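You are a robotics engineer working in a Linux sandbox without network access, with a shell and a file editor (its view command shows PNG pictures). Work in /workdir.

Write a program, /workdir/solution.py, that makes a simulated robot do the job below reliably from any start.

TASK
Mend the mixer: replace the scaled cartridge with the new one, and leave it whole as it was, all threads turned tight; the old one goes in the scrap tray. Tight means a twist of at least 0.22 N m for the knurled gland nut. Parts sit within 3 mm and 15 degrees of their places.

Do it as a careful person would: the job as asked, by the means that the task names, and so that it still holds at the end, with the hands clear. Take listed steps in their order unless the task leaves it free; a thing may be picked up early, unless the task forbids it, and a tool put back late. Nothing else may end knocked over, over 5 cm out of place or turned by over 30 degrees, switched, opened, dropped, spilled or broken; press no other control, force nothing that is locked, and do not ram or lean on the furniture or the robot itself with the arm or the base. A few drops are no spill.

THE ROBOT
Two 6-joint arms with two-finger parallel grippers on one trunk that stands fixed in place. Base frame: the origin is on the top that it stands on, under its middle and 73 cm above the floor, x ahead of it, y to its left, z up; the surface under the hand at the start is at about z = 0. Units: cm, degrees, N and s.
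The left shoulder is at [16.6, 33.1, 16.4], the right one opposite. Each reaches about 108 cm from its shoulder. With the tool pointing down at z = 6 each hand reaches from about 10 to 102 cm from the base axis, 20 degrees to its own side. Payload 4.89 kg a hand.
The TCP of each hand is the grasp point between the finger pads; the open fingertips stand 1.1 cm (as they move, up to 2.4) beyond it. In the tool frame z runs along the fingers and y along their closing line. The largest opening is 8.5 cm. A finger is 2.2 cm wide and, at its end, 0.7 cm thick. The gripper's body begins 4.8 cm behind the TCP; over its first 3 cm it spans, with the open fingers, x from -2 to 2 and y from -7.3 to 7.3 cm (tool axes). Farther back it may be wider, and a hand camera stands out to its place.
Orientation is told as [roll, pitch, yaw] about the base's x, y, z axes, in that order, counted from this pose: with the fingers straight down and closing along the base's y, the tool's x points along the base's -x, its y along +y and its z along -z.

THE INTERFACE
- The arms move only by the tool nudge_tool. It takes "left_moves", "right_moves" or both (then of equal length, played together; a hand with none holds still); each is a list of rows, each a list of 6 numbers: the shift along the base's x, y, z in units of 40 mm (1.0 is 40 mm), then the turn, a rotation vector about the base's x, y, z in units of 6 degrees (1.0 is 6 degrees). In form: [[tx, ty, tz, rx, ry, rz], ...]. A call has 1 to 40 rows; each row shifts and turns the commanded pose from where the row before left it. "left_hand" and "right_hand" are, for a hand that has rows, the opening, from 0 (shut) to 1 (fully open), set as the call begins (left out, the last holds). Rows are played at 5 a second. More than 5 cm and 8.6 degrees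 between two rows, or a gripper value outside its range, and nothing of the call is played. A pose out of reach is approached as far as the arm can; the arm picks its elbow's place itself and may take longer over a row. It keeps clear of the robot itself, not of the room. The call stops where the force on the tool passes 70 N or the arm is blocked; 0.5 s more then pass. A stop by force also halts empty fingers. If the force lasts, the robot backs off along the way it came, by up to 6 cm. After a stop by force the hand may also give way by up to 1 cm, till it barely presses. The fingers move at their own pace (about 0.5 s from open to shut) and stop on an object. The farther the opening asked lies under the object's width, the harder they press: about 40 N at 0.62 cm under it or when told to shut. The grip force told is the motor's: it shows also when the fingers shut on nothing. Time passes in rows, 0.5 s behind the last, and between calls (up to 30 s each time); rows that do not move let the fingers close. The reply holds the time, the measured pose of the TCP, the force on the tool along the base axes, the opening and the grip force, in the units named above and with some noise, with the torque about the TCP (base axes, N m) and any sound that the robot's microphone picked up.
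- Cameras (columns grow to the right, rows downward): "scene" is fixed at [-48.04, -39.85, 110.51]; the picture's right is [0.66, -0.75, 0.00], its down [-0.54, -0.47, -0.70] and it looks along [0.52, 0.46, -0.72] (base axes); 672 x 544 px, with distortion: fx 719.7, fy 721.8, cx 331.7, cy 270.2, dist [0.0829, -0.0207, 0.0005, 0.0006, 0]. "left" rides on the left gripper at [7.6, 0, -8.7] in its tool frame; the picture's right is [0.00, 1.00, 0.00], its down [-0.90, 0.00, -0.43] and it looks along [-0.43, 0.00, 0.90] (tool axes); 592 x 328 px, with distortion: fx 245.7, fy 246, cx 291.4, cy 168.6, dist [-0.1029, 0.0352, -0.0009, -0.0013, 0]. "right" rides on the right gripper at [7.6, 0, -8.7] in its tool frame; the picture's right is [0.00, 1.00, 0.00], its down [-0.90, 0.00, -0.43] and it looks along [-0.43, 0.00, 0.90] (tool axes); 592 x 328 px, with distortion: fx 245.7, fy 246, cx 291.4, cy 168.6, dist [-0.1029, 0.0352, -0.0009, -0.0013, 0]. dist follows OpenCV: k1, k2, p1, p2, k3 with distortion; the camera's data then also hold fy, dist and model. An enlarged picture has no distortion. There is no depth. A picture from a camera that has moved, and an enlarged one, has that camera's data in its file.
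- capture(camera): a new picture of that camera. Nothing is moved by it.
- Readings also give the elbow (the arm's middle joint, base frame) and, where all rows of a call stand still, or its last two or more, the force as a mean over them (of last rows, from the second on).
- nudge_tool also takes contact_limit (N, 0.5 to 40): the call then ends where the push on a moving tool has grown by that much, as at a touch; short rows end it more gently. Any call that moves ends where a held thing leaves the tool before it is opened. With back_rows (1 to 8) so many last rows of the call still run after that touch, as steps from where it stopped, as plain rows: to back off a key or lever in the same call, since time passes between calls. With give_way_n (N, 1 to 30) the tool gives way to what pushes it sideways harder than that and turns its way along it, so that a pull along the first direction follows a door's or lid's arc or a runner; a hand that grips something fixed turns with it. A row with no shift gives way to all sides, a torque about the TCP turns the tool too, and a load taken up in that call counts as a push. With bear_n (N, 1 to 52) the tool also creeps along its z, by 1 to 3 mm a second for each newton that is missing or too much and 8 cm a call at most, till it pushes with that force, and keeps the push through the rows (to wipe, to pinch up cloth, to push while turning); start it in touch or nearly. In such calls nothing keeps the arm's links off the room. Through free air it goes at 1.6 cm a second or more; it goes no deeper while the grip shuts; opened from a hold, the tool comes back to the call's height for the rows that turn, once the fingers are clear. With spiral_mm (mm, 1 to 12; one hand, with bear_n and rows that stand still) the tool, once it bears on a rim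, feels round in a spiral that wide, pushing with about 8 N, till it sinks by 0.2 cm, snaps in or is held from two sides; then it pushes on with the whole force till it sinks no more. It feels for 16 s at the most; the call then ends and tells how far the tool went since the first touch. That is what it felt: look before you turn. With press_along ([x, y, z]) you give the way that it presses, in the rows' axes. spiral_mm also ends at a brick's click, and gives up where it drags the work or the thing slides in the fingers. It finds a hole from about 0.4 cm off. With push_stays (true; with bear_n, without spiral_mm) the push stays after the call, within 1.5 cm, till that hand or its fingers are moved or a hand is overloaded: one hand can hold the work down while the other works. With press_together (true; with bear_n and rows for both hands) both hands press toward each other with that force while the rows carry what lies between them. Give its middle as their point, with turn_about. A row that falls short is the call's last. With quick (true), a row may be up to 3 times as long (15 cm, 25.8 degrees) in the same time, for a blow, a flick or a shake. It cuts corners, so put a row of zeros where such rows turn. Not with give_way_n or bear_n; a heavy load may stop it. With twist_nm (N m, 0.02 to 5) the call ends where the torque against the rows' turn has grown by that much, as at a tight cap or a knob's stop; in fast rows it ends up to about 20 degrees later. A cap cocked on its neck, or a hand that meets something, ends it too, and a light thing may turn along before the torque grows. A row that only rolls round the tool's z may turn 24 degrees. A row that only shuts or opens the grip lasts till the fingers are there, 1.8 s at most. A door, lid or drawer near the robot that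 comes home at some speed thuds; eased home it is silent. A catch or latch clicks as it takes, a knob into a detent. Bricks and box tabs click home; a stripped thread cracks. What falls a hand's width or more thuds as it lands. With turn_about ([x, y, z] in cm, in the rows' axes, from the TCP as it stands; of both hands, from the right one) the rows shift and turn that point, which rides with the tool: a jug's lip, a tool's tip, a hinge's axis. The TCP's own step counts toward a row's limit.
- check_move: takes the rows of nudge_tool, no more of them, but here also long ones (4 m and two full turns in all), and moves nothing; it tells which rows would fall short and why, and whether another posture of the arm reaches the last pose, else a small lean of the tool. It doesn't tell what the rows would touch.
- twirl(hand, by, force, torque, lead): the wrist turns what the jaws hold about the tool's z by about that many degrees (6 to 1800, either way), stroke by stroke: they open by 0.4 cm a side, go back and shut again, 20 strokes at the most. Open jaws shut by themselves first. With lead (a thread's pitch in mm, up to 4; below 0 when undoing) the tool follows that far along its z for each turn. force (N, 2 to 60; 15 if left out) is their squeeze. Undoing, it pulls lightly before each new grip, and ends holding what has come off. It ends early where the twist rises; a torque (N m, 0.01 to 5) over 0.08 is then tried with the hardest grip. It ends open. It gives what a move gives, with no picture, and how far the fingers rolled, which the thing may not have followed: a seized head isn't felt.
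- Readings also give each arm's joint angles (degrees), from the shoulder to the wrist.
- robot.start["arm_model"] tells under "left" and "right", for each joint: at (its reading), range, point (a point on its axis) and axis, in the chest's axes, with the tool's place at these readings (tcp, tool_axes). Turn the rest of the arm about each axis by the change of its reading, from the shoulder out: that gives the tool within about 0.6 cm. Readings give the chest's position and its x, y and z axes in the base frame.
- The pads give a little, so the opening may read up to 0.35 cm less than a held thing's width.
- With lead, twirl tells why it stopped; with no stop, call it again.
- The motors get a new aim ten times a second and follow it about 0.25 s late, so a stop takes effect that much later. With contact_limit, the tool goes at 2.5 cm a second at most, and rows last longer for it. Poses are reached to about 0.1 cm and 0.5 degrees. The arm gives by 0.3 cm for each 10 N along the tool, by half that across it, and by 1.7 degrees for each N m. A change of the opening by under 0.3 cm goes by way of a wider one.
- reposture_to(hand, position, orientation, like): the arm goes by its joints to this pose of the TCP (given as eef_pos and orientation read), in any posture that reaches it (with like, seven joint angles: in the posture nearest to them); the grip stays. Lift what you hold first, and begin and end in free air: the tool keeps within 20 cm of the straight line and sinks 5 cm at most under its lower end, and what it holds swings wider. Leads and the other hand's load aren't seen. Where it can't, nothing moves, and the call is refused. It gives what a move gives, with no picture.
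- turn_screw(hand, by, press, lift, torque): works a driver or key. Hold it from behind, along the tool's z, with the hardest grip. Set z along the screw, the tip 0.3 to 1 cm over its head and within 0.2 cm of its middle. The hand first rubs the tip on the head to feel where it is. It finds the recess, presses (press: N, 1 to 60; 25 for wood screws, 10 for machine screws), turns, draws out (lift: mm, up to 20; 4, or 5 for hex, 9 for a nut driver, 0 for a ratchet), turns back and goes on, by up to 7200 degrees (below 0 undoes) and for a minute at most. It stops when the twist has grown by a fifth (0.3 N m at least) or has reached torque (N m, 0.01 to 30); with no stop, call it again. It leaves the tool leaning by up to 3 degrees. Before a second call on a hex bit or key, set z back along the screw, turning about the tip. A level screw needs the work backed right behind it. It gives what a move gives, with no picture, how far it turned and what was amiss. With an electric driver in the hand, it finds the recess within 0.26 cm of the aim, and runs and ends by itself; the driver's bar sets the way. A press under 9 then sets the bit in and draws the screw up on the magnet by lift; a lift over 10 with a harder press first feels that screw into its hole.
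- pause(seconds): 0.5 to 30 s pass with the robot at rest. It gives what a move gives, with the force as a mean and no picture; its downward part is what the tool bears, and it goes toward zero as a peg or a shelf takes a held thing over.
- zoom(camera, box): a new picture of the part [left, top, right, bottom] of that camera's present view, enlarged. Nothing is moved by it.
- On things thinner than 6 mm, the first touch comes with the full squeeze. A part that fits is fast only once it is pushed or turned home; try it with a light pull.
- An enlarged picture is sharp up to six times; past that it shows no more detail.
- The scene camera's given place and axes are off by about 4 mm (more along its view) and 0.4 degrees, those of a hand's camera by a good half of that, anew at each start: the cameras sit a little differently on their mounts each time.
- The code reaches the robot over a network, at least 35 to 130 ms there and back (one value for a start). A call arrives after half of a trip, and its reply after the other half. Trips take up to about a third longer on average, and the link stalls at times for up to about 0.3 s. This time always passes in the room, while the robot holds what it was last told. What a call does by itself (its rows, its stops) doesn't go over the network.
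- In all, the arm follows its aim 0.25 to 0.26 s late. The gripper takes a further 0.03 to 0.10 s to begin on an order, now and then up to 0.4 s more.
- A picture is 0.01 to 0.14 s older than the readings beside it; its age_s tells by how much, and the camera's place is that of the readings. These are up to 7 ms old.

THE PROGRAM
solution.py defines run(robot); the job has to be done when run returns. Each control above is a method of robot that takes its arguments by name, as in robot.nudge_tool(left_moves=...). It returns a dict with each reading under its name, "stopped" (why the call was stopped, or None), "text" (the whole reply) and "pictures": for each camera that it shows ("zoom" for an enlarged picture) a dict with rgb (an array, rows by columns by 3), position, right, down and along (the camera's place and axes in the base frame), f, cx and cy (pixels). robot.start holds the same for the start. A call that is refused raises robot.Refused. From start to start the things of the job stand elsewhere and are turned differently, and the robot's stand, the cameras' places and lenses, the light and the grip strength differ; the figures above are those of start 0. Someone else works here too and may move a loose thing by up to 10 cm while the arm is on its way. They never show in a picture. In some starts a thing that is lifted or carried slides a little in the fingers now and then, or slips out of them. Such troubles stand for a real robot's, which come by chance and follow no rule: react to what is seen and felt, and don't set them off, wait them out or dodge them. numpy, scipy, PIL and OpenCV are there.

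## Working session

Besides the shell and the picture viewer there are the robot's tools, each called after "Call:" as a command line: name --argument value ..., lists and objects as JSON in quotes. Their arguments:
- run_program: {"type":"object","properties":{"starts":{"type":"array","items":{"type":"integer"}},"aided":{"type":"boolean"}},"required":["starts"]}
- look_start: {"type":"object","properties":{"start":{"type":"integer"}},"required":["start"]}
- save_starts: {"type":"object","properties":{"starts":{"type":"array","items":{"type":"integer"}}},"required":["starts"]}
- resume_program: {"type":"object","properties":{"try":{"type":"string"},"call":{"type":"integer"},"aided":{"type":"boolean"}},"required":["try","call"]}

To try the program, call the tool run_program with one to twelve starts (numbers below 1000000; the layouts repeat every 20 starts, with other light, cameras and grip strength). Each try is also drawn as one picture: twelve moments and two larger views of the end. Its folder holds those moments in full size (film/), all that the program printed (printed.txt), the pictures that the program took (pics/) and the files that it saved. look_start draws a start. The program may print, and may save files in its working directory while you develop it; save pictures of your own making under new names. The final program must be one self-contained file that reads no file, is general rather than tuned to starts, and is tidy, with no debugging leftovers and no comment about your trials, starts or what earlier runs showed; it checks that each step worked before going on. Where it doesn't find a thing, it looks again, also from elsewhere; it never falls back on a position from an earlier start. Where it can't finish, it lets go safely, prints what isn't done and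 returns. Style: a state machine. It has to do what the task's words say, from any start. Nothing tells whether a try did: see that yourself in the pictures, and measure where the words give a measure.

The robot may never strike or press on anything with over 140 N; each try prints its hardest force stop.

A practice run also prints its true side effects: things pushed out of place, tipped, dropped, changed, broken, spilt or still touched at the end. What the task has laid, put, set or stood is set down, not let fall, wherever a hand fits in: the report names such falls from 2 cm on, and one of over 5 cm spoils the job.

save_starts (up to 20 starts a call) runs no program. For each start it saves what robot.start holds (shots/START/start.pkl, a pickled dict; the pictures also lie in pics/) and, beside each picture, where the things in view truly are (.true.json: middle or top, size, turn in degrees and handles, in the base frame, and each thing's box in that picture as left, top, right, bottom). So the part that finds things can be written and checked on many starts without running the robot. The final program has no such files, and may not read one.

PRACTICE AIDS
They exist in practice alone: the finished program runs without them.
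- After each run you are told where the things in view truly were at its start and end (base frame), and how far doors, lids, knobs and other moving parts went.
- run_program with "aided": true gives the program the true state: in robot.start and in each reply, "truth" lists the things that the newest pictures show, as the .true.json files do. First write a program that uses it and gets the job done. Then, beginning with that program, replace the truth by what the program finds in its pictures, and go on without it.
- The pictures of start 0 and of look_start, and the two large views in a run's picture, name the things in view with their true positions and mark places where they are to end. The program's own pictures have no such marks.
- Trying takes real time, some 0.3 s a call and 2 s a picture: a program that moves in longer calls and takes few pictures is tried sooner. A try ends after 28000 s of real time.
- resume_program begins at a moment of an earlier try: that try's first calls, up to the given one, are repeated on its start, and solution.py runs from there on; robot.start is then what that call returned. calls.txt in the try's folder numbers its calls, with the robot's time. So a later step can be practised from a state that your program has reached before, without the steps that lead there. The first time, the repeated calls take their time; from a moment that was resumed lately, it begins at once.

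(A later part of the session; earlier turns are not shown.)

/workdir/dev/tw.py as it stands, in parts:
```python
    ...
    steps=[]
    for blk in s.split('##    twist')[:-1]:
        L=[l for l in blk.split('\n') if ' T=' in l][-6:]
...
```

View /workdir/runs/060_start504/film.png

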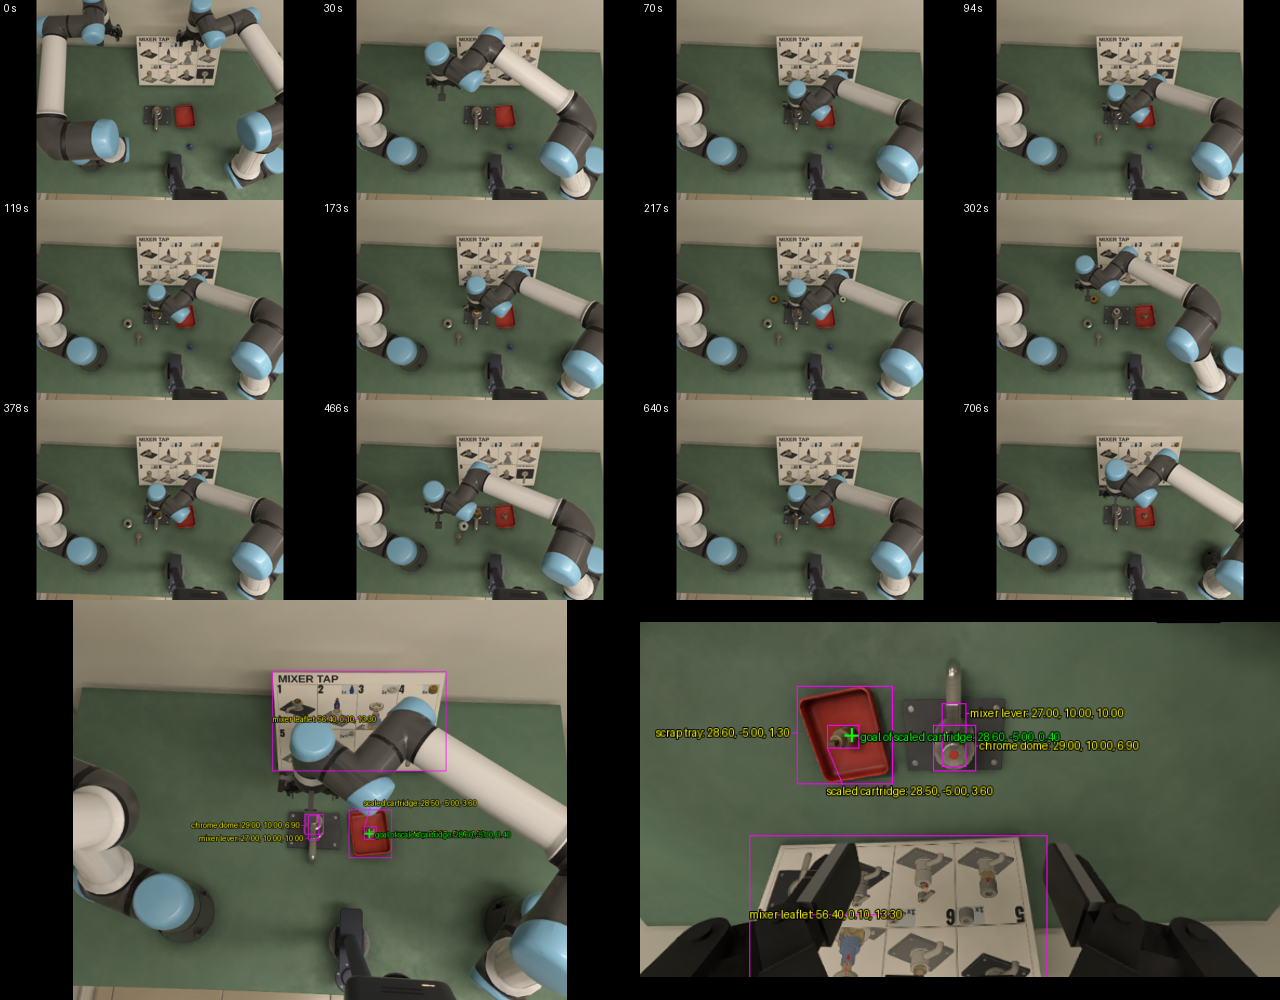

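```bash
cd /workdir; cat dev/tw.py | head -40; for d in runs/05[45]_*; do echo -n "$d gf=$(grep -A3 '## TIGHTEN' $d/log.txt | grep -o 'gf=[0-9.]*' | head -1) : "; grep -h "   twist\|took a twist" $d/log.txt | sed 's/##    twist //; s/## The gland.*/|/' | tr '\n' ' '; echo; done; grep -l twirl runs/*/solution.py | head -20
```

```text
import sys,re,glob
for f in sorted(glob.glob('/workdir/runs/'+sys.argv[1]+'/log.txt')):
    s=open(f).read()
    if '## TIGHTEN' not in s: continue
    s=s[s.index('## TIGHTEN'):]; s=s[:s.index('## RELEASE')] if '## RELEASE' in s else s
    gf=[float(x) for x in re.findall(r'gf=([\d.]+)',s)]
    steps=[]
    for blk in s.split('##    twist')[:-1]:
        L=[l for l in blk.split('\n') if ' T=' in l][-6:]
        steps.append([float(re.search(r' T=(\S+)',l).group(1)) for l in L])
    if len(sys.argv)>2:
        print(f.split('/')[-2],'gf',max(gf))
        for st in steps: print('   ',' '.join('%5.2f'%x for x in st))
    else: print(f.split('/')[-2],'gf',max(gf),'n',len(steps),'maxmean %.2f'%max(sum(x)/6 for x in steps),'firsts',' '.join('%.2f'%x[0] for x in steps))
runs/054_start482 gf=gf=30.1 : -0.00 0.03 0.07 0.07 0.11 0.07 0.16 0.21 0.31 0.29 0.20 0.08 | 
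runs/054_start483 gf=gf=29.5 : 0.08 0.10 0.15 0.22 0.26 0.23 0.22 0.15 0.19 0.06 0.04 0.03 -0.00 0.22 0.20 0.19 | 0.09 -0.03 0.04 -0.11 0.12 0.26 0.26 0.24 0.20 0.15 0.14 0.02 0.04 0.10 0.26 0.21 | 0.14 0.13 0.05 -0.01 -0.01 0.03 0.18 0.29 0.23 0.14 | 
runs/054_start484 gf=gf=37.9 : 0.01 0.06 0.13 0.05 0.14 0.18 0.17 0.09 0.02 0.06 0.01 -0.02 0.37 | 
runs/054_start485 gf=gf=24.7 : 0.05 0.00 0.04 0.04 0.10 0.11 0.06 0.16 0.17 0.12 0.23 0.19 0.13 0.13 0.09 0.02 | 0.12 0.25 0.25 0.20 0.13 0.09 0.12 0.09 0.02 0.06 0.22 0.23 0.14 0.13 0.19 0.06 | -0.02 0.25 0.18 0.28 0.17 0.19 0.10 | 
runs/054_start486 gf=gf=27.5 : 0.34 0.24 0.15 | 
runs/054_start487 gf=gf=30.6 : 0.03 0.10 0.13 0.19 0.11 0.04 0.06 -0.08 0.15 0.18 0.30 0.29 0.23 0.21 0.10 | 
runs/054_start488 gf= : 
runs/054_start489 gf=gf=42.9 : 0.01 0.04 0.12 0.15 0.11 0.21 0.20 0.02 -0.02 0.12 -0.14 0.20 0.29 0.46 | 
runs/054_start491 gf=gf=29.4 : -0.01 -0.03 -0.05 0.07 0.07 0.01 0.06 0.11 0.20 0.10 0.16 0.17 0.13 0.19 0.10 0.12 | 0.06 -0.00 0.07 0.12 0.23 0.22 0.12 0.11 0.09 0.08 0.01 0.04 0.15 0.19 0.11 0.17 | 0.00 -0.04 -0.05 0.14 0.21 0.27 0.22 0.10 | 
runs/054_start493 gf=gf=29.0 : 0.22 0.19 0.26 0.24 0.11 0.22 0.06 0.04 -0.00 -0.00 0.05 0.18 0.25 0.28 0.17 0.20 | 
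runs/054_start496 gf=gf=41.2 : 0.24 0.25 0.45 | 
runs/054_start499 gf=gf=42.3 : 0.00 0.06 -0.01 0.01 0.13 0.12 0.21 0.33 0.43 | 
runs/055_start430 gf=gf=38.4 : 0.00 -0.04 0.02 0.03 0.09 0.08 0.15 0.12 0.22 0.33 0.34 0.25 0.19 0.21 0.15 | 
runs/055_start431 gf=gf=35.9 : 0.15 0.13 0.05 0.03 0.02 -0.00 0.13 0.17 0.29 0.10 | 
runs/055_start432 gf=gf=41.7 : -0.01 -0.07 0.18 -0.04 0.14 0.36 | 
runs/055_start433 gf=gf=32.4 : 0.05 0.01 0.15 0.15 0.07 -0.01 -0.04 0.04 0.12 0.20 0.27 0.23 0.30 0.14 | 
runs/055_start480 gf=gf=39.4 : 0.08 0.22 0.24 0.33 0.27 0.29 0.30 0.15 | 
runs/055_start483 gf=gf=29.7 : 0.06 0.02 -0.02 0.04 0.04 0.14 0.24 0.20 0.21 0.22 0.10 0.06 0.11 0.10 0.07 0.21 | 0.17 0.14 0.02 -0.03 -0.04 0.03 0.24 0.31 0.21 0.16 0.12 | 
runs/055_start488 gf=gf=40.3 : 0.02 0.13 0.13 0.12 0.29 0.32 0.41 | 
runs/055_start492 gf= : 
runs/055_start494 gf=gf=30.6 : 0.08 0.02 0.12 0.19 0.15 0.28 0.36 | 
runs/055_start495 gf= : 
runs/055_start497 gf=gf=36.6 : 0.30 0.34 0.17 0.14 | 
runs/055_start498 gf=gf=44.6 : 0.03 0.06 0.08 0.05 -0.06 0.11 0.01 0.03 0.18 0.29 0.45 | 
runs/005_start1/solution.py
runs/006_start1/solution.py
runs/012_start1/solution.py
runs/013_start1/solution.py
runs/015_start2/solution.py
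runs/016_start0/solution.py
runs/016_start10/solution.py
runs/016_start2/solution.py
runs/017_start11/solution.py
runs/017_start12/solution.py
runs/017_start13/solution.py
runs/017_start14/solution.py
runs/017_start15/solution.py
runs/017_start3/solution.py
runs/017_start4/solution.py
runs/017_start5/solution.py
runs/017_start6/solution.py
runs/017_start7/solution.py
runs/017_start8/solution.py
runs/017_start9/solution.py
```

```bash
cd /workdir; python3 dev/tw.py '054_start485' x | tail -24; grep -h -i "twirl" runs/01[3567]*/log.txt 2>/dev/null | cut -c1-420 | tail -14
```

```text
     0.13  0.08  0.04  0.02 -0.06 -0.07
     0.32 -0.05  0.31 -0.11  0.02  0.21
     0.53  0.47  0.22  0.19  0.01  0.07
     0.40  0.26  0.32  0.29  0.10  0.11
     0.42  0.26  0.32 -0.03  0.12  0.11
     0.38  0.08  0.09 -0.05  0.05  0.23
     0.31  0.17  0.06  0.12  0.03 -0.14
     0.28  0.24 -0.01  0.02  0.01  0.15
     0.26  0.27 -0.16  0.21 -0.21  0.18
     0.17  0.06 -0.06  0.06  0.05 -0.18
     0.31  0.09  0.21 -0.07 -0.09 -0.09
     0.38  0.26  0.17  0.24  0.23  0.02
     0.44  0.32  0.25  0.05  0.05  0.25
     0.39  0.19  0.06  0.16  0.09 -0.03
     0.13  0.02  0.05  0.19  0.19  0.21
     0.31  0.27  0.22  0.28  0.07 -0.01
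     0.26  0.09  0.05 -0.04  0.13 -0.15
     0.21  0.01 -0.04 -0.12 -0.09 -0.09
     0.36  0.44  0.17  0.36  0.26 -0.09
     0.44  0.32  0.15  0.06  0.04  0.06
     0.42  0.42  0.16  0.15  0.23  0.32
     0.35  0.27  0.18  0.17  0.00  0.06
     0.36  0.11  0.28  0.27  0.11  0.02
     0.31  0.06  0.19  0.09  0.04 -0.12
(6.3) 73 twirl {'hand': 'right', 'by': -60, 'force': 40, 'lead': -1.5} t=91.0 p=[33.98, 5.01, 8.48] o=[0.0, -0.1, 60.1] F=[-0.2, -0.2, 0.1] T=[0.03, 0.0, -0.02] w=6.1 gf=0.0 fingers rolled: -60.0 | strokes: 1
(17.2) 245 twirl {'hand': 'right', 'by': 90, 'force': 20, 'lead': 1.5, 'torque': 0.3} t=338.7 p=[34.07, 5.05, 8.4] o=[0.0, 0.1, 34.9] F=[-0.8, -0.1, -0.9] T=[0.0, 0.02, -0.02] w=6.1 gf=0.0 fingers rolled: 10.0 | strokes: 2 | stopped: the twist at the wrist rose to the torque asked for
## real 597 {'nudge_tool': [191.0, 425.0], 'capture': [10.0, 16.0], 'check_move': [20.0, 8.0], 'zoom': [71.0, 122.0], 'twirl': [2.0, 24.0]}
(12.2) 73 twirl {'hand': 'right', 'by': -60, 'force': 40, 'lead': -1.5} t=89.2 p=[23.98, 19.98, 8.45] o=[0.0, 0.0, 60.0] F=[0.1, 0.4, -0.1] T=[-0.03, -0.01, 0.02] w=6.04 gf=0.1 fingers rolled: -60.0 | strokes: 1
(16.4) 251 twirl {'hand': 'right', 'by': 90, 'force': 20, 'lead': 1.5, 'torque': 0.3} t=343.7 p=[24.02, 20.03, 8.45] o=[0.0, -0.1, 55.0] F=[0.3, -0.8, 0.7] T=[0.05, -0.01, 0.0] w=6.05 gf=0.2 fingers rolled: 8.0 | strokes: 2 | stopped: the twist at the wrist rose to the torque asked for
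## real 575 {'nudge_tool': [171.0, 407.0], 'capture': [10.0, 20.0], 'check_move': [19.0, 10.0], 'zoom': [59.0, 104.0], 'twirl': [2.0, 29.0], 'check_move_no': [6.0, 3.0], 'pause': [1.0, 2.0]}
(27.6) 73 twirl {'hand': 'right', 'by': -60, 'force': 40, 'lead': -1.5} t=91.2 p=[34.04, 20.1, 8.4] o=[0.0, 0.1, 59.4] F=[0.3, -0.1, -0.4] T=[-0.02, -0.02, -0.03] w=6.06 gf=0.1 fingers rolled: -60.0 | strokes: 3
## real 439 {'nudge_tool': [135.0, 289.0], 'capture': [9.0, 21.0], 'check_move': [18.0, 7.0], 'zoom': [47.0, 90.0], 'twirl': [1.0, 28.0], 'pause': [1.0, 3.0]}
(12.4) 73 twirl {'hand': 'right', 'by': -60, 'force': 40, 'lead': -1.5} t=91.5 p=[28.97, 19.98, 8.46] o=[-0.1, 0.0, 60.0] F=[-0.2, 0.1, -0.5] T=[-0.03, 0.01, -0.01] w=6.07 gf=0.1 fingers rolled: -60.0 | strokes: 1
(19.8) 246 twirl {'hand': 'right', 'by': 90, 'force': 20, 'lead': 1.5, 'torque': 0.3} t=352.1 p=[28.99, 20.01, 8.39] o=[0.0, 0.0, 51.5] F=[0.2, 1.1, 0.2] T=[-0.02, -0.02, 0.04] w=6.1 gf=0.0 fingers rolled: 1.0 | strokes: 2 | stopped: the twist at the wrist rose to the torque asked for
## real 662 {'nudge_tool': [192.0, 479.0], 'capture': [10.0, 21.0], 'check_move': [20.0, 8.0], 'zoom': [71.0, 119.0], 'twirl': [2.0, 32.0]}
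(12.1) 73 twirl {'hand': 'right', 'by': -60, 'force': 40, 'lead': -1.5} t=83.1 p=[28.92, 4.95, 8.4] o=[-0.1, 0.1, 60.2] F=[0.2, 0.3, -0.4] T=[0.0, 0.01, 0.02] w=6.06 gf=0.1 fingers rolled: -60.0 | strokes: 1
(18.3) 246 twirl {'hand': 'right', 'by': 90, 'force': 20, 'lead': 1.5, 'torque': 0.3} t=317.0 p=[28.98, 5.0, 8.43] o=[0.0, 0.0, 38.8] F=[-0.1, -0.4, 0.0] T=[0.0, 0.01, -0.01] w=6.23 gf=0.1 fingers rolled: 7.0 | strokes: 2 | stopped: the twist at the wrist rose to the torque asked for
## real 644 {'nudge_tool': [193.0, 468.0], 'capture': [10.0, 19.0], 'check_move': [20.0, 6.0], 'zoom': [71.0, 119.0], 'twirl': [2.0, 30.0], 'check_move_no': [1.0, 0.0]}
```

```bash
cd /workdir; sed -n '/## TIGHTEN/,/took a twist/p' runs/054_start485/log.txt | cut -c1-200 | sed -n 60,112p
```

```text
392 pause {seconds: 0.5} t=502.2 p=[34.1, 5.04, 8.72] o=[0.0, 0.2, 22.8] F=[-0.7, -2.1, -1.1] T=0.01 w=4.04 gf=23.9 
393 pause {seconds: 0.5} t=503.3 p=[34.1, 5.04, 8.72] o=[0.0, 0.1, 22.7] F=[-0.6, -1.1, -0.1] T=0.01 w=4.04 gf=24.5 
394 pause {seconds: 0.5} t=504.4 p=[34.1, 5.04, 8.72] o=[0.0, 0.1, 22.7] F=[-0.1, 0.9, 0.0] T=0.2 w=4.04 gf=24.0 
395 pause {seconds: 0.5} t=505.5 p=[34.11, 5.04, 8.73] o=[0.0, 0.1, 22.7] F=[0.4, -0.5, 0.9] T=0.14 w=4.04 gf=24.4 
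##    twist 0.17
396 nudge {moves: 1} t=507.0 p=[34.13, 5.05, 8.73] o=[0.0, 0.0, 20.7] F=[5.1, 1.4, 0.1] T=0.34 w=4.08 gf=24.6 
397 pause {seconds: 0.5} t=508.1 p=[34.12, 5.05, 8.73] o=[0.0, -0.1, 20.4] F=[3.8, -0.1, 0.9] T=0.12 w=4.08 gf=24.4 
398 pause {seconds: 0.5} t=509.2 p=[34.12, 5.04, 8.73] o=[0.0, -0.1, 20.3] F=[3.9, 1.1, 0.2] T=0.01 w=4.08 gf=24.9 
399 pause {seconds: 0.5} t=510.2 p=[34.12, 5.04, 8.73] o=[0.0, -0.1, 20.3] F=[3.2, 0.2, 0.6] T=0.09 w=4.08 gf=24.5 
400 pause {seconds: 0.5} t=511.3 p=[34.11, 5.04, 8.73] o=[0.0, -0.1, 20.3] F=[3.8, 0.3, -0.5] T=0.01 w=4.08 gf=24.6 
401 pause {seconds: 0.5} t=512.4 p=[34.11, 5.04, 8.73] o=[0.0, -0.1, 20.3] F=[3.3, 2.2, -0.2] T=0.13 w=4.08 gf=24.3 
##    twist 0.12
402 nudge {moves: 1} t=513.2 p=[34.07, 5.02, 8.72] o=[-0.1, -0.2, 18.4] F=[2.9, -0.3, 1.1] T=0.39 w=4.08 gf=24.8 
403 pause {seconds: 0.5} t=514.2 p=[34.07, 5.02, 8.72] o=[-0.1, -0.2, 18.2] F=[2.3, -0.2, 0.3] T=0.28 w=4.08 gf=24.3 
404 pause {seconds: 0.5} t=515.3 p=[34.07, 5.02, 8.72] o=[-0.1, -0.2, 18.1] F=[2.8, -0.8, 0.5] T=0.12 w=4.08 gf=24.5 
405 pause {seconds: 0.5} t=516.4 p=[34.06, 5.01, 8.71] o=[0.0, -0.2, 17.9] F=[4.0, 0.9, -0.3] T=0.23 w=4.08 gf=24.6 
406 pause {seconds: 0.5} t=517.5 p=[34.06, 5.01, 8.71] o=[0.0, -0.2, 17.9] F=[4.1, 0.9, 0.3] T=0.27 w=4.08 gf=24.3 
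407 pause {seconds: 0.5} t=518.5 p=[34.06, 5.01, 8.71] o=[0.0, -0.2, 17.9] F=[2.3, 0.2, 0.9] T=0.07 w=4.08 gf=24.4 
##    twist 0.23
408 nudge {moves: 1} t=519.3 p=[34.03, 5.0, 8.7] o=[0.1, 0.0, 15.7] F=[1.2, -0.5, 0.1] T=0.34 w=4.08 gf=24.5 
409 pause {seconds: 0.5} t=520.4 p=[34.04, 5.0, 8.7] o=[0.1, 0.0, 15.5] F=[-1.0, -0.8, -0.9] T=0.15 w=4.08 gf=24.9 
410 pause {seconds: 0.5} t=521.5 p=[34.04, 5.0, 8.7] o=[0.1, 0.0, 15.3] F=[-0.1, 0.7, 0.4] T=0.26 w=4.08 gf=24.6 
411 pause {seconds: 0.5} t=522.5 p=[34.04, 5.0, 8.7] o=[0.1, 0.0, 15.3] F=[-0.8, 0.4, -0.2] T=0.19 w=4.08 gf=24.4 
412 pause {seconds: 0.5} t=523.6 p=[34.04, 5.0, 8.7] o=[0.1, 0.0, 15.2] F=[-0.6, 0.1, 0.7] T=0.2 w=4.08 gf=25.4 
413 pause {seconds: 0.5} t=524.7 p=[34.04, 5.0, 8.7] o=[0.0, 0.0, 15.2] F=[-0.6, -0.4, 1.3] T=0.01 w=4.08 gf=25.0 
##    twist 0.19
414 nudge {moves: 1} t=525.5 p=[34.06, 5.01, 8.69] o=[0.1, -0.1, 13.2] F=[1.2, 1.9, 2.8] T=0.29 w=4.08 gf=24.5 
415 pause {seconds: 0.5} t=526.5 p=[34.06, 5.0, 8.69] o=[0.1, -0.1, 13.1] F=[-0.1, 2.5, 1.8] T=0.22 w=4.08 gf=24.6 
416 pause {seconds: 0.5} t=527.6 p=[34.06, 5.0, 8.69] o=[0.1, -0.1, 13.0] F=[2.0, 2.4, 2.4] T=0.05 w=4.08 gf=24.7 
417 pause {seconds: 0.5} t=528.7 p=[34.05, 5.0, 8.69] o=[0.2, -0.1, 12.9] F=[1.8, 3.4, 0.8] T=0.22 w=4.08 gf=25.1 
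418 pause {seconds: 0.5} t=529.8 p=[34.05, 5.0, 8.68] o=[0.2, -0.1, 12.8] F=[0.7, 3.2, 2.0] T=0.07 w=4.08 gf=24.9 
419 pause {seconds: 0.5} t=530.8 p=[34.05, 5.0, 8.68] o=[0.2, -0.1, 12.8] F=[1.2, 2.4, 4.1] T=-0.05 w=4.08 gf=25.1 
##    twist 0.13
420 nudge {moves: 1} t=531.6 p=[33.95, 4.96, 8.68] o=[0.3, -0.2, 10.4] F=[-0.2, 3.1, 1.9] T=0.27 w=4.08 gf=25.0 
421 pause {seconds: 0.5} t=532.7 p=[33.95, 4.96, 8.68] o=[0.3, -0.1, 10.2] F=[-1.6, 2.3, 1.2] T=0.13 w=4.08 gf=24.9 
422 pause {seconds: 0.5} t=533.8 p=[33.95, 4.96, 8.68] o=[0.3, -0.1, 10.2] F=[-0.4, 2.9, -0.8] T=0.11 w=4.08 gf=25.2 
423 pause {seconds: 0.5} t=534.9 p=[33.95, 4.96, 8.68] o=[0.3, -0.1, 10.1] F=[-0.9, 3.5, 1.5] T=0.13 w=4.08 gf=24.7 
424 pause {seconds: 0.5} t=535.9 p=[33.95, 4.96, 8.67] o=[0.3, -0.1, 10.0] F=[-1.3, 2.1, 0.8] T=0.0 w=4.08 gf=25.0 
425 pause {seconds: 0.5} t=537.0 p=[33.94, 4.96, 8.67] o=[0.4, -0.1, 10.0] F=[-0.4, 4.0, 0.5] T=0.14 w=4.08 gf=24.8 
##    twist 0.13
426 nudge {moves: 1} t=537.8 p=[33.97, 4.97, 8.66] o=[0.3, 0.2, 8.0] F=[-2.9, 2.1, 3.2] T=0.18 w=4.08 gf=25.0 
427 pause {seconds: 0.5} t=538.9 p=[33.97, 4.96, 8.66] o=[0.3, 0.2, 7.9] F=[-3.6, 2.3, 3.3] T=0.12 w=4.08 gf=24.6 
428 pause {seconds: 0.5} t=540.0 p=[33.97, 4.96, 8.66] o=[0.3, 0.2, 7.8] F=[-2.7, 1.6, 3.5] T=0.15 w=4.08 gf=24.8 
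429 pause {seconds: 0.5} t=541.0 p=[33.97, 4.96, 8.66] o=[0.3, 0.2, 7.8] F=[-2.5, 3.8, 2.2] T=0.08 w=4.08 gf=24.4 
430 pause {seconds: 0.5} t=542.1 p=[33.97, 4.96, 8.66] o=[0.3, 0.2, 7.7] F=[-3.8, 1.1, 2.6] T=-0.01 w=4.08 gf=25.1 
431 pause {seconds: 0.5} t=543.2 p=[33.97, 4.96, 8.65] o=[0.3, 0.3, 7.7] F=[-3.5, 1.4, 2.2] T=0.0 w=4.08 gf=24.6 
##    twist 0.09
432 nudge {moves: 1} t=544.0 p=[34.03, 4.99, 8.63] o=[0.3, 0.1, 5.3] F=[-0.9, 3.7, 3.4] T=0.13 w=4.08 gf=24.7 
433 pause {seconds: 0.5} t=545.0 p=[34.03, 4.99, 8.63] o=[0.3, 0.1, 5.2] F=[-2.2, 1.8, 3.3] T=0.08 w=4.08 gf=24.3 
434 pause {seconds: 0.5} t=546.1 p=[34.03, 4.99, 8.62] o=[0.3, 0.2, 5.1] F=[-2.1, 1.7, 1.9] T=0.04 w=4.08 gf=24.4 
435 pause {seconds: 0.5} t=547.2 p=[34.03, 4.99, 8.62] o=[0.3, 0.2, 5.0] F=[-1.9, 2.7, 1.9] T=0.02 w=4.08 gf=24.2 
436 pause {seconds: 0.5} t=548.2 p=[34.03, 4.99, 8.62] o=[0.4, 0.2, 5.0] F=[-1.5, 3.3, 2.3] T=-0.06 w=4.08 gf=24.3 
437 pause {seconds: 0.5} t=549.3 p=[34.03, 4.99, 8.62] o=[0.4, 0.2, 4.9] F=[-2.4, 1.5, 4.6] T=-0.07 w=4.08 gf=24.4 
```

```bash
cd /workdir; python3 dev/tw.py '0[345]*' | sort -k3 -n | cut -c1-230 | head -50
```

```text
054_start485 gf 25.4 n 39 maxmean 0.28 firsts 0.16 0.10 0.18 0.15 0.25 0.26 0.34 0.30 0.45 0.34 0.39 0.34 0.29 0.27 0.18 0.13 0.32 0.53 0.40 0.42 0.38 0.31 0.28 0.26 0.17 0.31 0.38 0.44 0.39 0.13 0.31 0.26 0.21 0.36 0.44 0.42 0.35
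043_start2342 gf 25.6 n 16 maxmean 0.31 firsts 0.17 0.49 0.45 0.42 0.39 0.31 0.36 0.26 0.07 0.24 0.45 0.53 0.44 0.40 0.35 0.29
044_start409 gf 25.8 n 35 maxmean 0.28 firsts 0.34 0.38 0.26 0.25 0.26 0.29 0.28 0.38 0.26 0.49 0.41 0.38 0.35 0.32 0.28 0.13 0.53 0.43 0.40 0.34 0.33 0.31 0.24 0.16 0.35 0.36 0.39 0.47 0.30 0.36 0.29 0.23 0.30 0.55 0.45
046_start452 gf 25.8 n 23 maxmean 0.33 firsts 0.19 0.24 0.05 0.42 0.49 0.42 0.38 0.32 0.23 0.24 0.21 0.10 0.25 0.55 0.37 0.47 0.29 0.19 0.19 0.33 0.40 0.45 0.34
044_start411 gf 26.4 n 16 maxmean 0.27 firsts 0.08 0.13 0.17 0.19 0.39 0.41 0.39 0.39 0.27 0.24 0.23 0.14 0.14 0.48 0.50 0.47
030_start222 gf 26.5 n 29 maxmean 0.27 firsts 0.13 0.10 0.19 0.17 0.27 0.34 0.32 0.50 0.47 0.48 0.40 0.27 0.29 0.29 0.17 0.23 0.48 0.43 0.30 0.31 0.25 0.30 0.13 0.13 0.32 0.42 0.44 0.38 0.37
044_start401 gf 26.5 n 13 maxmean 0.27 firsts 0.47 0.40 0.33 0.23 0.26 0.24 0.15 0.11 0.36 0.49 0.49 0.39 0.32
030_start234 gf 27.4 n 9 maxmean 0.28 firsts 0.19 0.00 0.20 0.25 0.50 0.38 0.45 0.42 0.38
054_start486 gf 28.3 n 3 maxmean 0.34 firsts 0.44 0.48 0.42
044_start410 gf 28.4 n 16 maxmean 0.27 firsts 0.29 0.26 0.27 0.25 0.53 0.41 0.48 0.43 0.39 0.37 0.27 0.22 0.18 0.27 0.60 0.30
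048_start446 gf 28.4 n 16 maxmean 0.31 firsts 0.16 0.12 0.30 0.49 0.39 0.43 0.34 0.37 0.26 0.23 0.20 0.17 0.35 0.51 0.46 0.31
051_start474 gf 28.4 n 13 maxmean 0.28 firsts 0.14 0.15 0.11 0.14 0.29 0.40 0.50 0.61 0.55 0.49 0.43 0.29 0.33
030_start226 gf 28.5 n 61 maxmean 0.29 firsts 0.01 0.19 0.11 0.24 0.27 0.40 0.49 0.40 0.36 0.25 0.29 0.23 0.17 0.36 0.55 0.55 0.39 0.32 0.29 0.26 0.32 0.35 0.37 0.45 0.45 0.46 0.29 0.20 0.27 0.21 0.20 0.60 0.36 0.37 0.33 0.26 0.27
030_start239 gf 28.5 n 16 maxmean 0.27 firsts 0.15 0.25 0.25 0.45 0.32 0.22 0.46 0.41 0.31 0.29 0.13 0.18 0.05 0.26 0.50 0.50
046_start445 gf 28.5 n 12 maxmean 0.31 firsts 0.32 0.26 0.27 0.24 0.12 0.15 0.50 0.49 0.35 0.37 0.38 0.33
046_start455 gf 28.5 n 12 maxmean 0.28 firsts 0.20 0.17 0.20 0.21 0.24 0.36 0.48 0.57 0.44 0.40 0.38 0.27
044_start406 gf 28.6 n 16 maxmean 0.28 firsts 0.22 0.13 0.20 0.34 0.36 0.43 0.37 0.33 0.29 0.25 0.21 0.12 0.46 0.58 0.50 0.46
048_start462 gf 28.7 n 42 maxmean 0.32 firsts 0.21 0.23 0.31 0.33 0.45 0.20 0.51 0.40 0.29 0.10 0.24 0.23 0.09 0.46 0.50 0.49 0.28 0.26 0.22 0.29 0.32 0.41 0.51 0.37 0.24 0.30 0.27 0.08 0.14 0.24 0.51 0.48 0.36 0.29 0.26 0.30 0.22
046_start458 gf 28.9 n 10 maxmean 0.33 firsts 0.35 0.31 0.24 0.19 0.08 0.57 0.55 0.37 0.41 0.36
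048_start464 gf 29.0 n 13 maxmean 0.31 firsts 0.23 0.22 0.15 0.10 0.33 0.43 0.50 0.24 0.47 0.42 0.36 0.34 0.28
036_start246 gf 29.3 n 8 maxmean 0.29 firsts 0.25 0.18 0.17 0.56 0.65 0.45 0.45 0.25
050_start466 gf 29.3 n 5 maxmean 0.34 firsts 0.22 0.39 0.44 0.57 0.46
046_start444 gf 29.4 n 20 maxmean 0.28 firsts 0.12 0.06 0.01 0.21 0.21 0.33 0.28 0.51 0.50 0.50 0.38 0.34 0.31 0.27 0.23 0.24 0.41 0.51 0.39 0.34
051_start473 gf 29.4 n 16 maxmean 0.30 firsts 0.15 0.28 0.32 0.43 0.31 0.40 0.29 0.23 0.20 0.41 0.56 0.70 0.58 0.56 0.46 0.40
036_start249 gf 29.5 n 5 maxmean 0.31 firsts 0.56 0.60 0.53 0.44 0.38
045_start417 gf 29.5 n 29 maxmean 0.33 firsts 0.47 0.32 0.39 0.38 0.35 0.25 0.05 0.15 0.22 0.44 0.46 0.45 0.44 0.31 0.38 0.09 0.52 0.28 0.45 0.41 0.35 0.14 0.24 0.19 0.27 0.61 0.60 0.54 0.42
051_start472 gf 29.5 n 16 maxmean 0.27 firsts 0.32 0.22 0.40 0.21 0.37 0.32 0.24 0.24 0.00 0.18 0.47 0.58 0.48 0.46 0.42 0.38
045_start427 gf 29.6 n 9 maxmean 0.28 firsts 0.15 0.21 0.13 0.28 0.39 0.41 0.42 0.38 0.33
054_start493 gf 29.6 n 16 maxmean 0.28 firsts 0.32 0.24 0.50 0.46 0.39 0.41 0.28 0.24 0.22 0.14 0.29 0.42 0.37 0.46 0.35 0.34
045_start418 gf 29.7 n 16 maxmean 0.29 firsts 0.31 0.36 0.52 0.43 0.37 0.38 0.28 0.24 0.15 0.12 0.37 0.61 0.66 0.37 0.38 0.32
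054_start491 gf 30.1 n 40 maxmean 0.27 firsts 0.09 0.12 0.20 0.25 0.25 0.23 0.26 0.36 0.43 0.45 0.26 0.40 0.41 0.32 0.24 0.28 0.27 0.17 0.27 0.47 0.46 0.47 0.38 0.25 0.29 0.25 0.21 0.26 0.51 0.40 0.45 0.40 0.24 0.15 0.16 0.41 0.38
051_start476 gf 30.2 n 11 maxmean 0.28 firsts 0.21 0.12 0.23 0.27 0.35 0.40 0.36 0.46 0.46 0.39 0.30
051_start482 gf 30.2 n 9 maxmean 0.37 firsts 0.15 0.05 0.22 0.22 0.07 0.31 0.49 0.22 0.59
038_start244 gf 30.3 n 9 maxmean 0.27 firsts 0.22 0.07 0.00 0.15 0.26 0.46 0.50 0.43 0.31
055_start483 gf 30.3 n 27 maxmean 0.31 firsts 0.13 0.21 0.12 0.24 0.39 0.39 0.53 0.42 0.41 0.33 0.17 0.22 0.26 0.22 0.29 0.42 0.39 0.29 0.28 0.24 0.16 0.36 0.56 0.41 0.43 0.31 0.30
036_start243 gf 30.5 n 8 maxmean 0.34 firsts 0.36 0.25 0.21 0.57 0.27 0.55 0.41 0.35
045_start412 gf 30.5 n 7 maxmean 0.27 firsts 0.33 0.34 0.44 0.46 0.40 0.39 0.41
046_start449 gf 30.5 n 9 maxmean 0.27 firsts 0.15 0.13 0.42 0.37 0.49 0.37 0.32 0.33 0.26
054_start482 gf 30.6 n 12 maxmean 0.31 firsts 0.07 0.12 0.22 0.25 0.28 0.12 0.32 0.51 0.46 0.42 0.38 0.12
045_start413 gf 30.7 n 14 maxmean 0.30 firsts 0.36 0.12 0.21 0.22 0.08 0.22 0.34 0.54 0.63 0.49 0.43 0.35 0.34 0.32
048_start461 gf 30.7 n 43 maxmean 0.27 firsts 0.27 0.17 0.21 0.18 0.13 0.39 0.54 0.43 0.40 0.35 0.33 0.30 0.25 0.30 0.27 0.40 0.32 0.32 0.18 0.17 0.02 0.27 0.51 0.49 0.44 0.38 0.34 0.28 0.25 0.23 0.30 0.46 0.35 0.31 0.31 0.27 0.18
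054_start483 gf 30.7 n 42 maxmean 0.29 firsts 0.04 0.27 0.26 0.33 0.41 0.32 0.43 0.35 0.29 0.22 0.16 0.25 0.29 0.45 0.45 0.49 0.28 0.25 0.18 0.13 0.41 0.55 0.48 0.47 0.38 0.28 0.28 0.20 0.24 0.28 0.51 0.40 0.30 0.30 0.28 0.22 0.15
055_start494 gf 30.8 n 7 maxmean 0.36 firsts 0.11 0.09 0.32 0.32 0.42 0.52 0.53
036_start241 gf 31.3 n 16 maxmean 0.30 firsts 0.25 0.37 0.45 0.42 0.33 0.38 0.32 0.17 0.23 0.02 0.09 0.37 0.63 0.51 0.50 0.39
036_start242 gf 31.3 n 14 maxmean 0.34 firsts 0.08 0.11 0.17 0.18 0.04 0.39 0.39 0.47 0.62 0.49 0.48 0.37 0.34 0.32
048_start465 gf 31.4 n 11 maxmean 0.29 firsts 0.14 0.20 0.20 0.11 0.29 0.52 0.37 0.48 0.41 0.30 0.29
030_start224 gf 31.5 n 11 maxmean 0.33 firsts 0.05 0.03 0.27 0.24 0.37 0.50 0.44 0.46 0.54 0.43 0.34
054_start487 gf 31.5 n 15 maxmean 0.30 firsts 0.19 0.15 0.33 0.35 0.28 0.27 0.12 0.11 0.41 0.29 0.48 0.62 0.40 0.49 0.23
045_start422 gf 32.2 n 13 maxmean 0.32 firsts 0.49 0.41 0.40 0.27 0.17 0.24 0.06 0.27 0.34 0.53 0.46 0.37 0.35
044_start407 gf 32.3 n 13 maxmean 0.34 firsts 0.11 0.25 0.15 0.26 0.17 0.31 0.04 0.56 0.59 0.55 0.50 0.44 0.42
```

Call:
run_program --starts '[512,513,514,515,516,517,518,519,5120,6141,7162,8183]'

```text
start 512: the program ran to its end; ended at 534 s after 443 calls; force stops 1, the hardest at 70 N; side effects: none; picture: runs/061_start512/film.png
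truly, at the start (base frame, cm): new cartridge middle [44.9, 18.1, 3.2], turned 87.0 degrees; mixer lever middle [32.0, 15.0, 10.0], turned -90.0 degrees; chrome dome middle [34.0, 15.0, 6.9], turned -90.0 degrees; mixer leaflet middle [59.2, 22.1, 13.3], turned -93.0 degrees; scrap tray middle [32.2, -14.1, 1.3], turned -79.0 degrees
truly, at the end (base frame, cm): new cartridge middle [34.0, 15.0, 7.2], turned 90.0 degrees; mixer lever middle [32.1, 15.0, 10.0], turned -90.0 degrees; chrome dome middle [34.0, 15.0, 6.9], turned -91.0 degrees; scaled cartridge middle [32.4, -14.1, 3.6], turned -90.0 degrees; scrap tray top [32.2, -14.1, 0.4], turned -79.0 degrees; mixer leaflet middle [59.2, 22.1, 13.3], turned -93.0 degrees; scrap tray middle [32.2, -14.1, 1.3], turned -79.0 degrees
The gland nut took a twist of 0.27 N m.
Done: the mixer is whole with its new cartridge, and the scaled one is in the tray.

start 513: the program ran to its end; ended at 502 s after 400 calls; force stops 0; side effects: none; picture: runs/061_start513/film.png
truly, at the start (base frame, cm): new cartridge middle [40.3, 10.0, 3.2], turned -34.0 degrees; mixer lever middle [32.0, 10.0, 10.0], turned -90.0 degrees; chrome dome middle [34.0, 10.0, 6.9], turned -90.0 degrees; scrap tray top [29.6, -11.3, 0.4], turned -64.0 degrees; mixer leaflet middle [56.4, 3.4, 13.3], turned -97.0 degrees
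truly, at the end (base frame, cm): new cartridge middle [34.0, 10.0, 7.2], turned -89.0 degrees; mixer lever middle [32.1, 10.0, 10.0], turned -90.0 degrees; chrome dome middle [34.0, 10.0, 6.9], turned -89.0 degrees; scaled cartridge middle [30.0, -11.0, 3.6], turned -89.0 degrees; scrap tray top [29.6, -11.3, 0.4], turned -64.0 degrees; mixer leaflet middle [56.4, 3.4, 13.3], turned -97.0 degrees; scrap tray middle [29.6, -11.3, 1.3], turned -64.0 degrees
The gland nut took a twist of 0.31 N m.
The lever is not seen where it was.
Done: the mixer is whole with its new cartridge, and the scaled one is in the tray.

start 514: the program ran to its end; ended at 504 s after 404 calls; force stops 0; side effects: none; picture: runs/061_start514/film.png
truly, at the start (base frame, cm): new cartridge middle [30.2, -4.8, 3.2], turned -47.0 degrees; mixer lever middle [27.0, 10.0, 10.0], turned -90.0 degrees; chrome dome middle [29.0, 10.0, 6.9], turned -90.0 degrees; scrap tray top [17.5, -13.4, 0.4], turned 131.0 degrees; mixer leaflet middle [52.4, 9.9, 13.3], turned -78.0 degrees
truly, at the end (base frame, cm): mixer lever middle [27.1, 10.0, 10.0], turned -90.0 degrees; chrome dome middle [29.0, 10.0, 6.9], turned -90.0 degrees; scaled cartridge middle [18.0, -13.0, 3.6], turned -87.0 degrees; scrap tray top [17.5, -13.4, 0.4], turned 131.0 degrees; mixer leaflet middle [52.4, 9.9, 13.3], turned -78.0 degrees; scrap tray middle [17.5, -13.4, 1.3], turned 131.0 degrees
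The gland nut took a twist of 0.34 N m.
Done: the mixer is whole with its new cartridge, and the scaled one is in the tray.

start 515: the program ran to its end; ended at 531 s after 402 calls; force stops 0; side effects: none; picture: runs/061_start515/film.png
truly, at the start (base frame, cm): new cartridge middle [20.2, -9.3, 3.2], turned -98.0 degrees; mixer lever middle [22.0, 5.0, 10.0], turned -90.0 degrees; chrome dome middle [24.0, 5.0, 6.9], turned -90.0 degrees; scrap tray top [32.1, -23.5, 0.4], turned -73.0 degrees; mixer leaflet middle [43.7, 14.1, 13.3], turned -72.0 degrees; scrap tray middle [32.1, -23.5, 1.3], turned -73.0 degrees
truly, at the end (base frame, cm): mixer lever middle [22.0, 5.0, 10.0], turned -90.0 degrees; chrome dome middle [24.0, 5.0, 6.9], turned -90.0 degrees; scaled cartridge middle [32.0, -23.0, 3.6], turned -88.0 degrees; scrap tray top [32.1, -23.5, 0.4], turned -73.0 degrees; mixer leaflet middle [43.7, 14.1, 13.3], turned -72.0 degrees; scrap tray middle [32.1, -23.5, 1.3], turned -73.0 degrees
The gland nut took a twist of 0.40 N m.
Done: the mixer is whole with its new cartridge, and the scaled one is in the tray.

start 516: the program ran to its end; ended at 514 s after 391 calls; force stops 0; side effects: none; picture: runs/061_start516/film.png
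truly, at the start (base frame, cm): new cartridge middle [31.0, 12.4, 3.2], turned -164.0 degrees; mixer lever middle [22.0, 5.0, 10.0], turned -90.0 degrees; chrome dome middle [24.0, 5.0, 6.9], turned -90.0 degrees; scrap tray top [20.1, -16.0, 0.4], turned -61.0 degrees; mixer leaflet middle [47.1, 2.7, 13.3], turned -88.0 degrees
truly, at the end (base frame, cm): mixer lever middle [22.1, 5.0, 10.0], turned -90.0 degrees; chrome dome middle [24.0, 5.0, 6.9], turned -90.0 degrees; scaled cartridge middle [20.5, -15.6, 3.6], turned -88.0 degrees; scrap tray top [20.1, -16.0, 0.4], turned -61.0 degrees; mixer leaflet middle [47.1, 2.7, 13.3], turned -88.0 degrees; scrap tray middle [20.1, -16.0, 1.3], turned -61.0 degrees
The gland nut took a twist of 0.27 N m.
Done: the mixer is whole with its new cartridge, and the scaled one is in the tray.

start 517: the program ran to its end; ended at 513 s after 404 calls; force stops 0; side effects: none; picture: runs/061_start517/film.png
truly, at the start (base frame, cm): new cartridge middle [19.7, 13.3, 3.2], turned 76.0 degrees; mixer lever middle [32.0, 10.0, 10.0], turned -90.0 degrees; chrome dome middle [34.0, 10.0, 6.9], turned -90.0 degrees; scrap tray top [33.9, -8.8, 0.4], turned 98.0 degrees; mixer leaflet middle [60.5, 15.1, 13.3], turned -82.0 degrees; scrap tray middle [33.9, -8.8, 1.3], turned 98.0 degrees
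truly, at the end (base frame, cm): mixer lever middle [32.1, 10.0, 10.0], turned -90.0 degrees; chrome dome middle [34.0, 10.0, 6.9], turned -90.0 degrees; scaled cartridge middle [34.1, -8.6, 3.6], turned -89.0 degrees; scrap tray top [33.9, -8.8, 0.4], turned 98.0 degrees; mixer leaflet middle [60.5, 15.1, 13.3], turned -82.0 degrees; scrap tray middle [33.9, -8.8, 1.3], turned 98.0 degrees
The pressure ring is not seen where it was.
The gland nut took a twist of 0.30 N m.
Done: the mixer is whole with its new cartridge, and the scaled one is in the tray.

start 518: the program ran to its end; ended at 535 s after 406 calls; force stops 0; side effects: none; picture: runs/061_start518/film.png
truly, at the start (base frame, cm): new cartridge middle [10.5, 0.4, 3.2], turned -16.0 degrees; mixer lever middle [27.0, 15.0, 10.0], turned -90.0 degrees; chrome dome middle [29.0, 15.0, 6.9], turned -90.0 degrees; scrap tray top [24.1, -9.5, 0.4], turned 41.0 degrees; mixer leaflet middle [48.6, 23.8, 13.3], turned -99.0 degrees
truly, at the end (base frame, cm): mixer lever middle [27.0, 15.0, 10.0], turned -90.0 degrees; chrome dome middle [29.0, 15.0, 6.9], turned -90.0 degrees; scaled cartridge middle [24.0, -9.5, 3.6], turned -89.0 degrees; scrap tray top [24.1, -9.5, 0.4], turned 41.0 degrees; mixer leaflet middle [48.6, 23.8, 13.3], turned -99.0 degrees; scrap tray middle [24.1, -9.5, 1.3], turned 41.0 degrees
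The gland nut took a twist of 0.38 N m.
Done: the mixer is whole with its new cartridge, and the scaled one is in the tray.

start 519: the program ran to its end; ended at 510 s after 410 calls; force stops 0; side effects: none; picture: runs/061_start519/film.png
truly, at the start (base frame, cm): new cartridge middle [40.4, 5.2, 3.2], turned 158.0 degrees; mixer lever middle [32.0, 20.0, 10.0], turned -90.0 degrees; chrome dome middle [34.0, 20.0, 6.9], turned -90.0 degrees; mixer leaflet middle [58.1, 14.5, 13.3], turned -84.0 degrees; scrap tray middle [31.4, -8.7, 1.3], turned -52.0 degrees
truly, at the end (base frame, cm): new cartridge middle [34.0, 20.0, 7.2], turned 90.0 degrees; mixer lever middle [32.0, 20.0, 10.0], turned -90.0 degrees; chrome dome middle [34.0, 20.0, 6.9], turned -90.0 degrees; scaled cartridge middle [31.5, -8.5, 3.6], turned -89.0 degrees; scrap tray top [31.4, -8.7, 0.4], turned -52.0 degrees; mixer leaflet middle [58.1, 14.5, 13.3], turned -84.0 degrees; scrap tray middle [31.4, -8.7, 1.3], turned -52.0 degrees
The gland nut took a twist of 0.31 N m.
Done: the mixer is whole with its new cartridge, and the scaled one is in the tray.

start 5120: the program ran to its end; ended at 516 s after 366 calls; force stops 0; side effects: none; picture: runs/061_start5120/film.png
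truly, at the start (base frame, cm): new cartridge middle [9.2, 16.3, 3.2], turned 48.0 degrees; mixer lever middle [22.0, 20.0, 10.0], turned -90.0 degrees; chrome dome middle [24.0, 20.0, 6.9], turned -90.0 degrees; scrap tray top [25.0, -1.6, 0.4], turned 17.0 degrees; mixer leaflet middle [51.1, 28.3, 13.3], turned -95.0 degrees; scrap tray middle [25.0, -1.6, 1.3], turned 17.0 degrees
truly, at the end (base frame, cm): mixer lever middle [22.1, 20.0, 10.0], turned -90.0 degrees; chrome dome middle [24.0, 20.0, 6.9], turned -105.0 degrees; scaled cartridge middle [25.0, -1.5, 3.6], turned -89.0 degrees; scrap tray top [25.0, -1.6, 0.4], turned 17.0 degrees; mixer leaflet middle [51.1, 28.3, 13.3], turned -95.0 degrees; scrap tray middle [25.0, -1.6, 1.3], turned 17.0 degrees
The gland nut took a twist of 0.38 N m.
Done: the mixer is whole with its new cartridge, and the scaled one is in the tray.

start 6141: the program ran to its end; ended at 441 s after 350 calls; force stops 0; side effects: none; picture: runs/061_start6141/film.png
truly, at the start (base frame, cm): new cartridge middle [30.3, 0.4, 3.2], turned -23.0 degrees; mixer lever middle [22.0, 10.0, 10.0], turned -90.0 degrees; chrome dome middle [24.0, 10.0, 6.9], turned -90.0 degrees; scrap tray top [20.3, -5.6, 0.4], turned -105.0 degrees; mixer leaflet middle [49.1, 6.5, 13.3], turned -100.0 degrees
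truly, at the end (base frame, cm): mixer lever middle [22.0, 10.0, 10.0], turned -90.0 degrees; chrome dome middle [24.0, 10.0, 6.9], turned -89.0 degrees; scaled cartridge middle [20.5, -5.5, 3.6], turned -90.0 degrees; scrap tray top [20.3, -5.6, 0.4], turned -105.0 degrees; mixer leaflet middle [49.1, 6.5, 13.3], turned -100.0 degrees; scrap tray middle [20.3, -5.6, 1.3], turned -105.0 degrees
The gland nut took a twist of 0.45 N m.
Done: the mixer is whole with its new cartridge, and the scaled one is in the tray.

start 7162: the program ran to its end; ended at 531 s after 421 calls; force stops 0; side effects: none; picture: runs/061_start7162/film.png
truly, at the start (base frame, cm): new cartridge middle [30.2, 32.4, 3.2], turned 69.0 degrees; mixer lever middle [32.0, 20.0, 10.0], turned -90.0 degrees; chrome dome middle [34.0, 20.0, 6.9], turned -90.0 degrees; scrap tray top [18.8, 4.2, 0.4], turned 100.0 degrees; mixer leaflet middle [54.5, 21.1, 13.3], turned -76.0 degrees; scrap tray middle [18.8, 4.2, 1.3], turned 100.0 degrees
truly, at the end (base frame, cm): mixer lever middle [32.0, 20.0, 10.0], turned -90.0 degrees; chrome dome middle [34.0, 20.0, 6.9], turned -89.0 degrees; scaled cartridge middle [19.0, 4.1, 3.6], turned -87.0 degrees; scrap tray top [18.8, 4.2, 0.4], turned 100.0 degrees; mixer leaflet middle [54.5, 21.1, 13.3], turned -76.0 degrees; scrap tray middle [18.8, 4.2, 1.3], turned 100.0 degrees
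The gland nut took a twist of 0.32 N m.
Done: the mixer is whole with its new cartridge, and the scaled one is in the tray.

start 8183: the program ran to its end; ended at 469 s after 385 calls; force stops 0; side effects: none; picture: runs/061_start8183/film.png
truly, at the start (base frame, cm): new cartridge middle [32.2, -2.4, 3.2], turned 123.0 degrees; mixer lever middle [32.0, 15.0, 10.0], turned -90.0 degrees; chrome dome middle [34.0, 15.0, 6.9], turned -90.0 degrees; scrap tray top [24.5, -13.9, 0.4], turned -55.0 degrees; mixer leaflet middle [55.2, 19.3, 13.3], turned -74.0 degrees
truly, at the end (base frame, cm): mixer lever middle [32.1, 15.0, 10.0], turned -90.0 degrees; chrome dome middle [34.0, 15.0, 6.9], turned -90.0 degrees; scaled cartridge middle [24.6, -13.5, 3.6], turned -87.0 degrees; scrap tray top [24.5, -13.9, 0.4], turned -55.0 degrees; mixer leaflet middle [55.2, 19.3, 13.3], turned -74.0 degrees; scrap tray middle [24.5, -13.9, 1.3], turned -55.0 degrees
The gland nut took a twist of 0.45 N m.
Done: the mixer is whole with its new cartridge, and the scaled one is in the tray.
```

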